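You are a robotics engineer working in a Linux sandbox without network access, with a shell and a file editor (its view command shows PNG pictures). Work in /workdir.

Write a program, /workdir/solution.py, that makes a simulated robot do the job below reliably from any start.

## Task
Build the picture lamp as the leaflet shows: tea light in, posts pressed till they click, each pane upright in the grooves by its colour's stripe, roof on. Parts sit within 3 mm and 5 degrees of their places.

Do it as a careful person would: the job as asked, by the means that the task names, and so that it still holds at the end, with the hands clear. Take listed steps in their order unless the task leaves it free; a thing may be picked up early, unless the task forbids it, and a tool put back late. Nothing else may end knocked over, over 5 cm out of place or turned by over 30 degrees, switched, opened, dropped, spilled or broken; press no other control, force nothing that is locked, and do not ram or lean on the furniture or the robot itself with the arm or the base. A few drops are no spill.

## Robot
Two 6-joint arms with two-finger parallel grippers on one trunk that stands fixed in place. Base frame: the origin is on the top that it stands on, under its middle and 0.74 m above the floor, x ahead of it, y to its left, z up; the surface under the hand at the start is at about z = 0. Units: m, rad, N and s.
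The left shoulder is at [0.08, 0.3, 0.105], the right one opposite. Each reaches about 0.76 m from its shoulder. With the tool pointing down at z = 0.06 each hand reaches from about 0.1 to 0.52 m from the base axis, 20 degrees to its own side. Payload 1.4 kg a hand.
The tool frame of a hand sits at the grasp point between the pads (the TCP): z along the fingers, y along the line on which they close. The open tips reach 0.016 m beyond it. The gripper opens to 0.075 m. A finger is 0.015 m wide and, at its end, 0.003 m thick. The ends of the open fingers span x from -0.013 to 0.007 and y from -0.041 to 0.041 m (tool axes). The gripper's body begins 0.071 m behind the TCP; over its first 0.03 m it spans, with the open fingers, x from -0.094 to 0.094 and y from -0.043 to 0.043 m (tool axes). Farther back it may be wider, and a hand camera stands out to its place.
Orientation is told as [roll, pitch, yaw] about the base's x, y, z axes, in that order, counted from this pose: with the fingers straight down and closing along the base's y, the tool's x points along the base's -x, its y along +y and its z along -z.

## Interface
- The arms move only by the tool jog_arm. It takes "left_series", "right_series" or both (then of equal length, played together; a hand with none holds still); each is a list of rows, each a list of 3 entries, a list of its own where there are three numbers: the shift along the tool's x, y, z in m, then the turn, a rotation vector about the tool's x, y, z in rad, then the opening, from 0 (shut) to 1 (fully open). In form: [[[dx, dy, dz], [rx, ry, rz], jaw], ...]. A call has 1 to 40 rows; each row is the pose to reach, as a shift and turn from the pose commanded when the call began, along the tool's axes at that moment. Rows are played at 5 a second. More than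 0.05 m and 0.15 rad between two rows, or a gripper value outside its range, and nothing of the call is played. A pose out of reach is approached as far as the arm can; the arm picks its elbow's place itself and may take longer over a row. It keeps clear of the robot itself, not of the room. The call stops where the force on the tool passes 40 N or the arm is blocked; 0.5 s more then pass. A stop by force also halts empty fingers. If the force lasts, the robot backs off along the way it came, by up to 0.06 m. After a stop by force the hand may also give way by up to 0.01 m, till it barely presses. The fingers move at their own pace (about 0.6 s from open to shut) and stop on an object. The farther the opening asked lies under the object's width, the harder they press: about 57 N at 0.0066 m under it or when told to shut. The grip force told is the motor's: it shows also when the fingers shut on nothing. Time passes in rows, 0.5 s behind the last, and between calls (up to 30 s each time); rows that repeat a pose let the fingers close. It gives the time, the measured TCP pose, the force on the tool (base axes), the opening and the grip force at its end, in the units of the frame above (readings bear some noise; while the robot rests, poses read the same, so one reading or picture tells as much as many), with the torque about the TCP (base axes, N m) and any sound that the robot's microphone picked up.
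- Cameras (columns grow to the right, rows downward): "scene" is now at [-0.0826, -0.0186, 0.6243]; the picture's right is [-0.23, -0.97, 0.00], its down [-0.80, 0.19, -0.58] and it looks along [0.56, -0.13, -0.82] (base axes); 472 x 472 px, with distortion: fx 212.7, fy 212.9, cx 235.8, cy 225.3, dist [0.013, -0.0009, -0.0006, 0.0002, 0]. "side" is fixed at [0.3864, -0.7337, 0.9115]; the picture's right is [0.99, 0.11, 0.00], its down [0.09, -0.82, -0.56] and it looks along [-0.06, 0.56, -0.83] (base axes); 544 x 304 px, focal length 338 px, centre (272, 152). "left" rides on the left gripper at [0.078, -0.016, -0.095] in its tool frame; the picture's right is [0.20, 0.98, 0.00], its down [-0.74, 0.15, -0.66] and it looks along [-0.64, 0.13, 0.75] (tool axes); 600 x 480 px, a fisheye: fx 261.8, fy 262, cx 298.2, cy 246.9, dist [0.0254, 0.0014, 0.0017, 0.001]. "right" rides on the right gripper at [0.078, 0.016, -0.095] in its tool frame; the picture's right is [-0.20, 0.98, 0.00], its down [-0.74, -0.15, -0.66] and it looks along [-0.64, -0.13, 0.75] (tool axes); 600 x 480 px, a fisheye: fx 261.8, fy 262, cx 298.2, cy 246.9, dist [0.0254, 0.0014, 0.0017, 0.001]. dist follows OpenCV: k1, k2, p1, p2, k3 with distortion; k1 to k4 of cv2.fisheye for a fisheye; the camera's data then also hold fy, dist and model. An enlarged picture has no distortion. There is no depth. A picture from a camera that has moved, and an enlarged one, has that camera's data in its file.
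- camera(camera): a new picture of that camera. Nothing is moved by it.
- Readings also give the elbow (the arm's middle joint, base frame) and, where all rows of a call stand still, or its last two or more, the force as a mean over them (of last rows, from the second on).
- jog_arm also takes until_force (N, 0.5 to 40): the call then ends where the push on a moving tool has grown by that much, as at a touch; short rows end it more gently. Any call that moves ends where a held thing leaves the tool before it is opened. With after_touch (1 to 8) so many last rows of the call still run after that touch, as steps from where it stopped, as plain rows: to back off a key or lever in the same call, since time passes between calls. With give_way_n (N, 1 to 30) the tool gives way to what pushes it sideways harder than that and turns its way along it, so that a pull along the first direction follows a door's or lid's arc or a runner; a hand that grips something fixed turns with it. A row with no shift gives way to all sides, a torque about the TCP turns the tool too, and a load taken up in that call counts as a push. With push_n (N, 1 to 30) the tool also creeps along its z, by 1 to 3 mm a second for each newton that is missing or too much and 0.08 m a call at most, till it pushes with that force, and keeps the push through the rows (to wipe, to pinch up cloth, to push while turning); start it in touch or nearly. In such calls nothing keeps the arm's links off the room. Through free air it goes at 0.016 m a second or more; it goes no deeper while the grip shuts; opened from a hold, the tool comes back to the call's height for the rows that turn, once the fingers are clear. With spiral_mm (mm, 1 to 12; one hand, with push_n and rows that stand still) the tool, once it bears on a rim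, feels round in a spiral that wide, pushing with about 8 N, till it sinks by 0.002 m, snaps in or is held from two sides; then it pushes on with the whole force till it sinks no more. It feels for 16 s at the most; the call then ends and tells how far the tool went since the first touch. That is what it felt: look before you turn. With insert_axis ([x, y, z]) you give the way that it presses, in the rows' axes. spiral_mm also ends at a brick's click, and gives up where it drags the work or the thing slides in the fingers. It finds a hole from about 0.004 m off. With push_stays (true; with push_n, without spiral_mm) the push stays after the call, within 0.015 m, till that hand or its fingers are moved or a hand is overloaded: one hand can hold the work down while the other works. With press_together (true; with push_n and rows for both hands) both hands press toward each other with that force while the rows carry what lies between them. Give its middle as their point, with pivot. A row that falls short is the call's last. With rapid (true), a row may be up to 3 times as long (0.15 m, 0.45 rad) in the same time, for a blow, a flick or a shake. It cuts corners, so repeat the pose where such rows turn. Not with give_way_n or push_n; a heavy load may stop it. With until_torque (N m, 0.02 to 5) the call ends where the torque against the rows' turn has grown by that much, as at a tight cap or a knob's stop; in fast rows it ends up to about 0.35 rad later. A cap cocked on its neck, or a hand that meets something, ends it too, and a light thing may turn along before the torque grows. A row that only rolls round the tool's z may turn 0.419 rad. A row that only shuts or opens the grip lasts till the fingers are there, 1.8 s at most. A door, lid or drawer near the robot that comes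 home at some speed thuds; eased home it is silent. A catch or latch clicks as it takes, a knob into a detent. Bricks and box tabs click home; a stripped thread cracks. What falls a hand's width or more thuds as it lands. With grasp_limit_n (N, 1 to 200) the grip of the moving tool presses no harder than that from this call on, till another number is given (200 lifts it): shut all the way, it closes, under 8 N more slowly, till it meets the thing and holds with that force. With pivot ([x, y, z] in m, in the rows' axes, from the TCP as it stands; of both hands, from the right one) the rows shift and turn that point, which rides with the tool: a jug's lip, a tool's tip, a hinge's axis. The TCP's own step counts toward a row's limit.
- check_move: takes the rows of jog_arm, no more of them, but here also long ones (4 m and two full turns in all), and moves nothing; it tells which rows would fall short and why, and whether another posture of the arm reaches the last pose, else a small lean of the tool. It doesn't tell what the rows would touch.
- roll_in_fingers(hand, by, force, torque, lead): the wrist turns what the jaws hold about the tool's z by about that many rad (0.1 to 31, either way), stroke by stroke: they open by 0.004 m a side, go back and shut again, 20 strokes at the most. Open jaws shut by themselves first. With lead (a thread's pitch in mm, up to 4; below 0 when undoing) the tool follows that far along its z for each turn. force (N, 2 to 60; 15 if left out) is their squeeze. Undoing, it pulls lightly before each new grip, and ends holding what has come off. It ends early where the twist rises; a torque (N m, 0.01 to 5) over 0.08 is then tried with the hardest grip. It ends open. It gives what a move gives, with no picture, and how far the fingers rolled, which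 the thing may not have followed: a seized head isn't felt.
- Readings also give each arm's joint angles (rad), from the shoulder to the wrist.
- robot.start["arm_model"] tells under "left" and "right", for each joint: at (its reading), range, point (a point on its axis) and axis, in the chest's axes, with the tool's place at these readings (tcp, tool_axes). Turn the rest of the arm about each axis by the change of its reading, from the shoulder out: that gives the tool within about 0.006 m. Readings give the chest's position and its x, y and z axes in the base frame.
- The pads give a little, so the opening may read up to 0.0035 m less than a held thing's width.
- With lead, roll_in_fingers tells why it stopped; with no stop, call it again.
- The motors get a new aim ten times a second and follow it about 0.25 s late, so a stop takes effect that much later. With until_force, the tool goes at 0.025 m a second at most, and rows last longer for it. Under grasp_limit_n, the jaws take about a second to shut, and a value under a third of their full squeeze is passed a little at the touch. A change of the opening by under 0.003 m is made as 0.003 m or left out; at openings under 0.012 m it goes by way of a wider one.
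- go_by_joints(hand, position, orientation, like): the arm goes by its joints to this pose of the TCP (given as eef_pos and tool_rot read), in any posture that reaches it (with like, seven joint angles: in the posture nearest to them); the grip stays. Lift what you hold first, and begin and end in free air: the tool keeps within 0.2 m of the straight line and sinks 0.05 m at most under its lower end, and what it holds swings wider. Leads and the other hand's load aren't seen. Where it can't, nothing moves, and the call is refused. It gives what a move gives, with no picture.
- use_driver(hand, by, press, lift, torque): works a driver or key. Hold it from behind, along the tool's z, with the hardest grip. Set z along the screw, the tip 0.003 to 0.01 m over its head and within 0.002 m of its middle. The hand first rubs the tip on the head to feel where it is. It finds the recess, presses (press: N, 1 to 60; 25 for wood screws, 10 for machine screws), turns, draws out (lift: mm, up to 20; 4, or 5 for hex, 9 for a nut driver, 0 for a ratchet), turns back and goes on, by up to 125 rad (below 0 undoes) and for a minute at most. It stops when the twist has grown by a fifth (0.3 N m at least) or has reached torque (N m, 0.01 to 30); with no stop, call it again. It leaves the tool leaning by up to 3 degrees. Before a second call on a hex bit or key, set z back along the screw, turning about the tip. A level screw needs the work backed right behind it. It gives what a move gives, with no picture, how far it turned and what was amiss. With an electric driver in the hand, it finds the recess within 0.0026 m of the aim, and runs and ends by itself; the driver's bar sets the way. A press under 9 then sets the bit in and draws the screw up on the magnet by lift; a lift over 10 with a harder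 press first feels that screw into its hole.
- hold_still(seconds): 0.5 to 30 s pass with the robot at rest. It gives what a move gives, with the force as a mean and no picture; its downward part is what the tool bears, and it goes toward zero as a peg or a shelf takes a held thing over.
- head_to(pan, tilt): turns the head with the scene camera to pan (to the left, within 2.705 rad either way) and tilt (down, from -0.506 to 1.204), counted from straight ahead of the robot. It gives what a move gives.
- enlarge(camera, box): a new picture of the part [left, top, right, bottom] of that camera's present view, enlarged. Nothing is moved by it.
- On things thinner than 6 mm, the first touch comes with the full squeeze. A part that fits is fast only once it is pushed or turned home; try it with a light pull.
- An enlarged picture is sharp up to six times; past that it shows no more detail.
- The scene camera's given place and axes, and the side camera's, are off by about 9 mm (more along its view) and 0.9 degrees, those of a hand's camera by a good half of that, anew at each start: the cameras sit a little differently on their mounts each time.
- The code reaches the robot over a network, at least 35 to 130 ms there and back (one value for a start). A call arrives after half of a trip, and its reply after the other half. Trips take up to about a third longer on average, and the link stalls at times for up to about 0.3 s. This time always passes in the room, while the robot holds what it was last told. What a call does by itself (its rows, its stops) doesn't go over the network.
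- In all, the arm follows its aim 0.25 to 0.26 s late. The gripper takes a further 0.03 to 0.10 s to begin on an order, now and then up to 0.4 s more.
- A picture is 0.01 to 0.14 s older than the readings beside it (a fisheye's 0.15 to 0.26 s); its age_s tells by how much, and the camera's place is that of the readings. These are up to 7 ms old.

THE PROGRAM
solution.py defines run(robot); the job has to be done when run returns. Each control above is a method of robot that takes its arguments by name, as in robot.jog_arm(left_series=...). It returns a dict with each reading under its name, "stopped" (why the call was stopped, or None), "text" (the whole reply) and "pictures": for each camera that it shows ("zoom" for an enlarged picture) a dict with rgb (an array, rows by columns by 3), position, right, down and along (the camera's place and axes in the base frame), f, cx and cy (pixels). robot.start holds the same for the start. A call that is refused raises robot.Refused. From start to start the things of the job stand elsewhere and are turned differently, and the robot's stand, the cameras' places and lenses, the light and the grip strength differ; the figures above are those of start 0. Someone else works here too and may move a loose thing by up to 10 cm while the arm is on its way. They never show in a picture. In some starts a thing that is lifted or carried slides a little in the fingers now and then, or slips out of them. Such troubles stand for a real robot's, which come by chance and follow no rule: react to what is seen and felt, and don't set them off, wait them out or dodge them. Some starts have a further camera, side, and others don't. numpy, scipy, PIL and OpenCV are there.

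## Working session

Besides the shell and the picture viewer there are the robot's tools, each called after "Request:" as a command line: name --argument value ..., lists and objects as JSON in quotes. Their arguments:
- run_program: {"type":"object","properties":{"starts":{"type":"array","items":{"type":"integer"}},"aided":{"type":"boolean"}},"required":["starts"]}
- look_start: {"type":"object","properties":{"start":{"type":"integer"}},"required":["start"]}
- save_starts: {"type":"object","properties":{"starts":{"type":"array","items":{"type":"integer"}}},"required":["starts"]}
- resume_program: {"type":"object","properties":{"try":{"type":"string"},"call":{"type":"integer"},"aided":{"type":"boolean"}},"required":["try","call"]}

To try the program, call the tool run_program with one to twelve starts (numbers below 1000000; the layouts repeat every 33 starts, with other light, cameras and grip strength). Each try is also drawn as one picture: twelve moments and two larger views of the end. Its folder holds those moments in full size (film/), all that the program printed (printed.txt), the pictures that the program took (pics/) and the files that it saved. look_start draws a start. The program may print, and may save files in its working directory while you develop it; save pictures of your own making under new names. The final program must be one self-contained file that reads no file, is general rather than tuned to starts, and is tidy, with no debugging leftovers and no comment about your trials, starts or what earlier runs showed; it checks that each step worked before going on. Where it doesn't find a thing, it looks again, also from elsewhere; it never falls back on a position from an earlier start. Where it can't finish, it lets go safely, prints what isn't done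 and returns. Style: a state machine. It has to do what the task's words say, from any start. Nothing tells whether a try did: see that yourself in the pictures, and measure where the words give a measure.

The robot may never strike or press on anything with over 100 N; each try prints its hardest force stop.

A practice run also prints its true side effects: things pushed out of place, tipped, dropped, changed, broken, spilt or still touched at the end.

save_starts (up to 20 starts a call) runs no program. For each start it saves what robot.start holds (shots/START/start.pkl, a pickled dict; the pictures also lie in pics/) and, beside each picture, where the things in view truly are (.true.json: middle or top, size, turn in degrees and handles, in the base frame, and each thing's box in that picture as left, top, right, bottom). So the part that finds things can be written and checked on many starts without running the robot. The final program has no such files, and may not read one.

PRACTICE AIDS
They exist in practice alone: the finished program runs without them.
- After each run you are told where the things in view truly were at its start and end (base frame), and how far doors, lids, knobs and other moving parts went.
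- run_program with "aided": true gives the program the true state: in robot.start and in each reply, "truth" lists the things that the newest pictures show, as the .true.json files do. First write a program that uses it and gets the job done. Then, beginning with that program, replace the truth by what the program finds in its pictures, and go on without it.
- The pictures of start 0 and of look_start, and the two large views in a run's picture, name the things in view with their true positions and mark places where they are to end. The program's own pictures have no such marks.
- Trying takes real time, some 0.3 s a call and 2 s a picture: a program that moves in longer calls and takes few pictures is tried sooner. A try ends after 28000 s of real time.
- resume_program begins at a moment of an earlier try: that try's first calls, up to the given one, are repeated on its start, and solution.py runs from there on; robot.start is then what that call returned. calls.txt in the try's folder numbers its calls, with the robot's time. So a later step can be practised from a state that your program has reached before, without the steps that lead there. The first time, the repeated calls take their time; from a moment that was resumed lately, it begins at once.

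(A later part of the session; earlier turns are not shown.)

```bash
cd /workdir && wc -l src/*.py && ls dev runs | head -100
```

```text
  170 src/a_geometry.py
  152 src/b_shapes.py
  113 src/c_parts.py
  255 src/d_vision.py
   71 src/e_survey.py
  111 src/f_room.py
  173 src/g_arm.py
  111 src/h_world.py
  263 src/i_plans.py
  164 src/j_bench.py
  394 src/l_job.py
 1977 total
dev:
__pycache__
aid.py
ba.py
build.py
cp.py
ed.py
entries.py
errs.py
exp1.py
exp2.py
exp3.py
exp4.py
exp5.py
exp6.py
fake.py
fingerfit.py
fit_base.py
fits.py
hook.py
kin.py
lamp.py
meas.py
mo.py
mont.py
plan_all.py
proto.py
raw.py
replay.py
show.py
study.py
study2.py
summ.py
survey_test.py
t.py
truth.py
vis.py

runs:
003_start9
004_start8
005_start9
006_start22
007_start14
007_start16
007_start18
007_start2
007_start26
007_start5
008_start8
009_start26
009_start32
010_start8
010_start9
011_start30
011_start9
012_start26
012_start32
013_start32
013_start8
014_start2
015_start2
016_start32
016_start8
017_start16
017_start2
017_start26
018_start2
019_start2
020_start16
020_start2
020_start26
021_start22
021_start26
021_start9
022_start22
022_start32
022_start9
023_start16
023_start2
023_start26
024_start16
024_start2
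024_start26
025_start16
025_start26
025_start5
026_start16
026_start26
026_start5
027_start16
027_start26
027_start5
028_start33
028_start35
028_start38
028_start41
028_start49
028_start53
028_start55
```

```bash
cd /workdir && cat src/l_job.py
```

```text
# ---------------------------------------------------------------- the job

SOCKETS = [pose(R @ np.array([SOCKET, SOCKET, DECK - PEG]) * MM) for R in QUARTERS]
GROOVES = [pose(R @ np.array([SOCKET, 0, DECK]) * MM, R @ QUARTERS[1]) for R in QUARTERS]
RETRY_PLACES = [(0, 0), (0, 0), (0, 0.8), (0, -0.8), (0.8, 0), (-0.8, 0), (0, 1.6), (0, -1.6)]
MOST_SETBACKS, MOST_TURNS = 8, 8


def holds(arm, kind):
    return -3.6 < arm.opening / MM - kind.width < 2.5 and arm.opening > 0.8 * MM


class Job:
    """The state machine. Each state does one thing, checks it, and gives the next state.

    A state whose check fails raises a Setback, which leads to the state recover.
    """

    def __init__(self, robot):
        self.bench, self.stages, self.plan, self.origin = Bench(robot), [], None, None
        self.home, self.goal_turn, self.turns = None, 0.0, 0
        self.tries, self.setbacks, self.failures = 0, [], collections.Counter()

    # -------- states: getting ready

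    def prepare(self):
        """Draws the arms back, and finds where the cameras sit on the hands."""
        for arm in self.bench.arms:
            yaw = arm.posture[0]
            for way in ([LOOKOUT + YAW * yaw], [PARK + [yaw / 2, 0, 0.15, 0.5, 0, 0], PARK]):
                if arm.finger_fit < 0.85:
                    arm.calibrate()
                arm.sweep([arm.posture, *way])
            if arm.finger_fit < 0.7:
                arm.calibrate()
        return self.survey

    def survey(self):
        bench = self.bench
        bench.survey()
        if not self.stages:
            stripes = [colour for colour in bench.lamp.shape.materials if colour in PANE_COLOURS]
            self.home, self.stages = bench.lamp.T, [
                [Step("tea light", LIGHT_KIND, TEA_LIGHT, pose(UP * DECK * MM), bench.light)],
                [Step(f"post {k + 1}", POST_KIND, POST, seat, bench.posts) for k, seat in enumerate(SOCKETS)],
                [Step(f"{PANE_COLOURS[colour]} pane", PANE_KIND, PANES[colour], seat, bench.panes)
                 for colour, seat in zip(stripes, GROOVES)],
                [Step("roof", ROOF_KIND, ROOF, pose(UP * (DECK - PEG + POST_LENGTH - ROOF_SEAT) * MM), bench.roof)]]
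        return self.rethink if any(arm.load for arm in bench.arms) else self.choose

    def choose(self):
        stage = next((stage for stage in self.stages if undone(stage)), None)
        if stage is None or self.beaten():
            return self.finish
        steps, lamp, planner = undone(stage), self.bench.lamp.T, Planner(self.bench, self.failures)
        if stage[0].kind is PANE_KIND and self.turns < MOST_TURNS:
            pairs = [undone(stage[k::2]) for k in (0, 1)]
            self.goal_turn, steps = planner.arrange(self.stages[1], pairs, heading(inv(self.home) @ lamp))
            if self.goal_turn:
                self.plan = planner.turning(self.stages[1], 0, self.goal_turn)
                return self.turn_lamp if self.plan.arm in self.bench.belief.sighted else self.take_bearings
        plan = max((planner.plan(step, lamp) for step in steps), key=self.urgency)
        if plan.cost == np.inf:
            raise Setback(f"no arm can bring the {steps[0].name} to its place")
        self.plan = plan
        return self.reach if plan.arm in self.bench.belief.sighted else self.take_bearings

    def urgency(self, plan):
        """Far seats come first, since parts in the near ones would hide them."""
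        if plan.cost == np.inf:
            return -np.inf
        return norm((self.bench.lamp.T @ plan.seat)[:3, 3] - SHOULDER[plan.arm.side])

    def take_bearings(self):
        """An arm's first look goes to the base, which shows best how far the hand is from its readings."""
        plan, bench = self.plan, self.bench
        bench.bring(plan.arm, backed(bench.lamp.T @ plan.seat @ plan.grip, 0.09))
        bench.observe(plan.arm, bench.lamp, radius=0.04)
        return self.choose

    # -------- states: taking a part

    def close_in(self, group, goal, spot):
        """Brings the open hand to just short of a grasp, given in a group's frame; gives the last pictures."""
        arm = self.plan.arm
        arm.jaw = self.plan.step.kind.opening * MM
        self.bench.bring(arm, backed(group.T @ goal, 0.09))
        self.bench.observe(arm, group, radius=0.04)
        arm.go(arm.chain.eased(backed(group.T @ goal, 0.04)))
        return self.bench.observe(arm, group, apply(group.T, spot))

    def take_hold(self, group, goal):
        arm, kind = self.plan.arm, self.plan.step.kind
        arm.go(backed(group.T @ goal, 0.025), group.T @ goal, speed=0.012, until_force=22)
        if norm(gap(group.T @ goal, arm.tool)[:3]) > 1.2 * MM:
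            arm.go(group.T @ goal, rest=1)
        arm.set_jaw(0, grasp_limit_n=kind.squeeze)
        if not holds(arm, kind):
            raise Setback(f"the fingers have missed the {self.plan.step.name}")

    def reach(self):
        plan, source = self.plan, self.plan.source
        part = source.part(plan.name)
        pictures = self.close_in(source, part @ plan.turn @ plan.grip, apply(part, plan.step.shape.box * 1.1))
        if plan.name is not None:
            part, support = self.bench.measure_part(plan.arm, pictures, source, plan.name, [0.001, 0.001, 0.0005] + [0.03] * 3)
            if support < 0.4:
                self.bench.missing.add(source)
                raise Setback(f"the {plan.step.name} is not seen in the {source.name}")
            source.parts[plan.name] = plan.step.shape, part
        return self.grasp

    def grasp(self):
        plan = self.plan
        arm, source, kind = plan.arm, plan.source, plan.step.kind
        part = source.part(plan.name) @ plan.turn
        self.take_hold(source, part @ plan.grip)
        self.bench.observe(arm, source)
        miss = gap(np.eye(4), inv(arm.tool) @ source.T @ part @ plan.grip)
        arm.grasped = twist(miss * [1, 0, 1, 0, 1, 0], np.zeros(3)) @ inv(plan.grip)
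        arm.load, self.tries = (plan.step.shape, arm.grasped), 0
        if source is plan.step.source:
            self.origin = plan.name, plan.turn, source.T
        if plan.name is None:
            source.T = None
        else:
            del source.parts[plan.name]
            self.bench.belief.doubt(source, 0.002, 0.02)
        return self.withdraw if source is plan.target else self.lift

    def lift(self):
        arm, rise = self.plan.arm, UP * self.plan.step.kind.lift * MM
        arm.go(shifted(arm.tool, rise * 0.7), arm.chain.eased(shifted(arm.tool, rise)), speed=0.015)
        self.check_grip()
        return self.carry

    # -------- states: setting a part

    def check_grip(self):
        if not holds(self.plan.arm, self.plan.step.kind):
            raise Setback(f"the {self.plan.step.name} has slipped out of the fingers")

    def tool_for(self, height, place=(0, 0), tilt=0.0):
        """The tool's pose that holds the part so over its seat."""
        return self.plan.target.T @ self.plan.poised(height, place, tilt) @ inv(self.plan.arm.load[1])

    def offset(self):
        """Where the part's leading corner is from where it belongs, in mm along the seat's axes."""
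        plan = self.plan
        return (apply(inv(plan.target.T @ plan.seat) @ plan.arm.held[1], plan.corner) - plan.corner) / MM

    def inset(self):
        """Where the part is lowered; a little elsewhere after each miss."""
        return np.add(self.plan.step.kind.inset, RETRY_PLACES[self.tries])

    def watch(self, radius=0.0):
        """Looks at the seat and the held part, and gives the offset."""
        plan, bench = self.plan, self.bench
        self.check_grip()
        spot = apply(plan.arm.held[1], plan.corner + corners([-0.022, -0.022, -0.01], [0.022, 0.022, 0.03]))
        seen = bench.measure_load(plan.arm, bench.observe(plan.arm, plan.target, spot, radius=radius))
        if not seen and self.offset()[2] > plan.entry + 5:
            raise Setback(f"the {plan.step.name} is not seen in the fingers")
        return self.offset()

    def sink(self, height, place, tilt, extra):
        """Lowers the part to a height or till it rests; gives the extra way that the joints' friction called for."""
        for _ in range(4):
            self.plan.arm.press([self.tool_for(height - extra, place, tilt)] * 2)
            above = self.offset()[2] - height
            if above < 0.7 or self.plan.arm.force[2] > 6:
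                break
            extra += min(above, 1.2)
        return extra

    def carry(self):
        plan, kind = self.plan, self.plan.step.kind
        self.bench.bring(plan.arm, self.tool_for(plan.entry + 40, kind.inset, kind.tilt))
        self.watch(radius=0.04)
        return self.line_up

    def line_up(self):
        plan, kind = self.plan, self.plan.step.kind
        for height in [9] * int(self.offset()[2] > plan.entry + 15) + [2.5] + [2] * 5:
            plan.arm.go(self.tool_for(plan.entry + height, self.inset(), kind.tilt), speed=0.015)
            if abs(plan.place(self.watch()) - self.inset()).max() < kind.aim and height < 3:
                break
        return self.enter

    def enter(self):
        plan, kind = self.plan, self.plan.step.kind
        low, deep = plan.entry - kind.dip, plan.entry - kind.bite
        extra = self.sink(low, self.inset(), kind.tilt, 0.3)
        miss = np.clip(plan.place(self.watch()) - self.inset(), -3, 3)
        if self.offset()[2] > plan.entry - 0.4:
            return self.withdraw
        wiggle = np.array(kind.wiggle) - np.append(0.6 * miss, 0)
        plan.arm.press([self.tool_for(low - extra - more, place, kind.tilt) for *place, more in wiggle])
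        place, height = wiggle[-1, :2], low - wiggle[-1, 2]
        extra = self.sink(height, place, kind.tilt, extra)
        self.watch()
        plan.arm.press([self.tool_for(deep - extra + (height - deep) * share, place * share ** 0.5, kind.tilt * share)
                        for share in (0.85, 0.7, 0.5, 0.3, 0.1, 0)])
        self.sink(deep, (0, 0), 0, extra)
        return self.lower if self.watch()[2] < deep + 0.4 * kind.bite else self.withdraw

    def withdraw(self):
        """Lifts a part that has not gone in. A post that has stood on the rim has shown how far off it truly is."""
        plan, arm = self.plan, self.plan.arm
        above = self.offset()[2] - plan.entry
        if plan.step.kind is POST_KIND and abs(above) < 6:
            ray = unit(arm.held[1][:3, 3] - arm.camera[:3, 3])
            arm.shift_load(ray * -0.7 * above * MM / ray[2])
        arm.follow([arm.tool, shifted(arm.tool, UP * max(9 - above, 6) * MM)], 0.008, touching=True)
        self.tries += 1
        if self.tries >= len(RETRY_PLACES):
            raise Setback(f"the {plan.step.name} does not go in")
        self.watch()
        return self.line_up

    def lower(self):
        plan = self.plan
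        height, stride = plan.entry - plan.step.kind.bite, 8
        while height > 0:
            start, height, stride = height, max(height - stride, 0), min(2 * stride, 32)
            plan.arm.press([self.tool_for(at) for at in np.linspace(start, height, 7)[1:]] + [self.tool_for(height)])
            if self.watch()[2] > height + 5:
                return self.withdraw
        return self.press_home if plan.step.kind is POST_KIND and plan.target is self.bench.lamp else self.set_down

    def press_home(self):
        plan = self.plan
        for force in range(0, 40, 4):
            reply = plan.arm.push((plan.target.T @ plan.seat)[:3, 3], force, 4)
            if reply.get("heard") or reply["stopped"]:
                break
        plan.arm.play([self.tool_for(0)] * 3, touching=True)
        return self.release if reply.get("heard") else self.withdraw

    def set_down(self):
        self.sink(0, (0, 0), 0, 1)
        return self.release

    def let_go(self):
        arm = self.plan.arm
        arm.load = None
        arm.set_jaw(self.plan.step.kind.opening * MM, grasp_limit_n=200)
        arm.go(*(arm.chain.eased(backed(arm.tool, distance)) for distance in (0.03, 0.06)), speed=0.02)
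        self.bench.belief.doubt(self.plan.target, 0.002, 0.02)

    def release(self):
        plan, in_lamp = self.plan, self.plan.target is self.bench.lamp
        plan.target.parts[plan.step.name if in_lamp else self.origin[0]] = plan.step.shape, plan.seat
        self.let_go()
        return self.inspect if in_lamp else self.choose

    def inspect(self):
        """Measures the part that has been set, and takes it up again if it is out of place."""
        plan, bench, lamp = self.plan, self.bench, self.bench.lamp
        for distance in (0.06, 0.035, 0.09):
            bench.bring(plan.arm, backed(lamp.T @ plan.seat @ plan.grip, distance))
            pictures = bench.observe(plan.arm, lamp, apply(lamp.T @ plan.seat, plan.step.shape.box * 1.1))
            T, support = bench.measure_part(plan.arm, pictures, lamp, plan.step.name, [0.003] * 3 + [0.04] * 3)
            if support > 0.6 and norm(gap(plan.seat, T)[:3]) < 2.8 * MM and lean_of(T) < 0.05:
                plan.step.done, self.setbacks = True, []
                return self.choose
        self.note(Setback(f"the {plan.step.name} does not sit right"))
        if support > 0.6:
            lamp.parts[plan.step.name] = plan.step.shape, T
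        self.plan = dataclasses.replace(plan, source=lamp, name=plan.step.name, turn=np.eye(4))
        return self.give_up if self.beaten() else self.reach

    def turn_lamp(self):
        plan, lamp = self.plan, self.bench.lamp
        arm, goal = plan.arm, plan.seat @ plan.grip
        self.turns += 1
        self.failures["turn"] += 0.25
        self.close_in(lamp, goal, apply(plan.seat, POST.box * 1.1))
        self.take_hold(lamp, goal)
        held = inv(lamp.T) @ arm.tool
        way = [turned(lamp.T, angle) @ held for angle in np.linspace(0, self.goal_turn, 12)]
        arm.follow(way, speed=0.008, touching=True)
        for _ in range(4):
            short, aim = gap(arm.tool, way[-1]) * [1, 1, 0, 0, 0, 1], arm.aim
            if abs(short[5]) > 0.02:
                arm.press([twist(short * share, aim[:3, 3]) @ aim for share in (0.3, 0.6, 0.9, 0.9)])
        lamp.T = levelled(arm.tool @ inv(held))
        arm.press([twist(gap(arm.aim, arm.tool) * share, arm.aim[:3, 3]) @ arm.aim for share in (0.4, 0.8, 0.8)])
        self.let_go()
        self.bench.observe(arm, lamp, radius=0.012)
        return self.choose

    # -------- states: when something has gone wrong

    def note(self, setback):
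        self.setbacks.append(setback)
        if self.plan and not self.bench.missing:
            self.failures[self.plan.step.name, self.plan.arm] += 1
            self.failures[self.plan.step.name, self.plan.arm, id(self.plan.grip)] += 0.5

    def beaten(self, more=0):
        return len(self.setbacks) >= MOST_SETBACKS + more

    def after(self, setback):
        """The state that follows a setback."""
        self.note(setback)
        return self.report if self.beaten(6) else self.recover

    def recover(self):
        """Gets the hand clear of the work, with its part if it still has one."""
        plan, bench = self.plan, self.bench
        arm = bench.out
        if plan and arm is plan.arm:
            if arm.load and holds(arm, plan.step.kind):
                rise = max(0.14 - apply(arm.held[1], plan.step.shape.box)[:, 2].min(), 0.005)
                arm.follow([arm.tool, shifted(arm.tool, UP * rise)], 0.01, touching=True)
            else:
                if arm.load:
                    self.seek_dropped()
                self.let_go()
        if self.beaten():
            return self.give_up
        unchecked = plan and plan.step.name in bench.lamp.parts and not plan.step.done
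        if unchecked:
            bench.survey()
        return self.inspect if unchecked else self.survey

    def seek_dropped(self):
        step, (name, _, _) = self.plan.step, self.origin
        self.bench.missing.add(step.source)
        if name is not None:
            step.source.parts[name] = step.shape, step.source.slots[name]

    def rethink(self):
        """Goes on with the part in hand if that still looks possible, else puts it back."""
        plan, bench = self.plan, self.bench
        if plan.target is not bench.lamp or self.tries >= len(RETRY_PLACES) - 2:
            return self.put_back
        option = seated(dataclasses.replace(plan, grip=inv(plan.arm.load[1])), bench.lamp.T, bench.room(plan.arm))
        if option.cost == np.inf:
            return self.put_back
        self.plan, self.tries = dataclasses.replace(option, grip=plan.grip), self.tries + 2
        return self.carry

    def put_back(self):
        """Sends the part back to where it was first taken."""
        source, (name, turn, _) = self.plan.step.source, self.origin
        if name is None:
            return self.lay_down
        self.plan, self.tries = dataclasses.replace(self.plan, target=source, seat=source.slots[name] @ turn), 0
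        return self.carry

    def lay_down(self):
        """Stands the part on a free spot of the table, near where it was first taken."""
        plan, bench, (name, turn, start) = self.plan, self.bench, self.origin
        arm, room = plan.arm, bench.room(plan.arm)
        spots = sorted(grid(0.2, 0.02), key=lambda shift: norm(shift[:3, 3]))
        tools = (shifted(shift @ start @ turn, UP * 0.015) @ inv(arm.load[1]) for shift in spots)
        tool = next((T for T in tools if stance_cost(arm.chain, [T], room, arm.balls()) < 1.5), None)
        if tool is None:
            raise Setback(f"there is no room for the {plan.step.name}")
        bench.bring(arm, shifted(tool, UP * 0.02))
        arm.go(tool)
        arm.follow([tool, shifted(tool, UP * -0.02)], 0.004, until_force=8)
        if name is None:
            plan.step.source.T = levelled(arm.held[1])
            bench.belief.doubt(plan.step.source, 0.005, 0.05)
        self.let_go()
        return self.choose

    # -------- states: the end

    def give_up(self):
        if any(arm.load for arm in self.bench.arms):
            return self.lay_down if self.beaten(2) else self.put_back
        return self.finish

    def finish(self):
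        self.bench.park()
        return self.report

    def report(self):
        left = [step.name for stage in self.stages for step in undone(stage)] if self.stages else ["the whole lamp"]
        print(f"Not done: {', '.join(left)}; {self.setbacks[0]}." if left else "The lamp is built.")


def run(robot):
    job = Job(robot)
    state = job.prepare
    while state:
        try:
            state = state()
        except (Setback, robot.Refused) as setback:
            state = job.after(setback)
```

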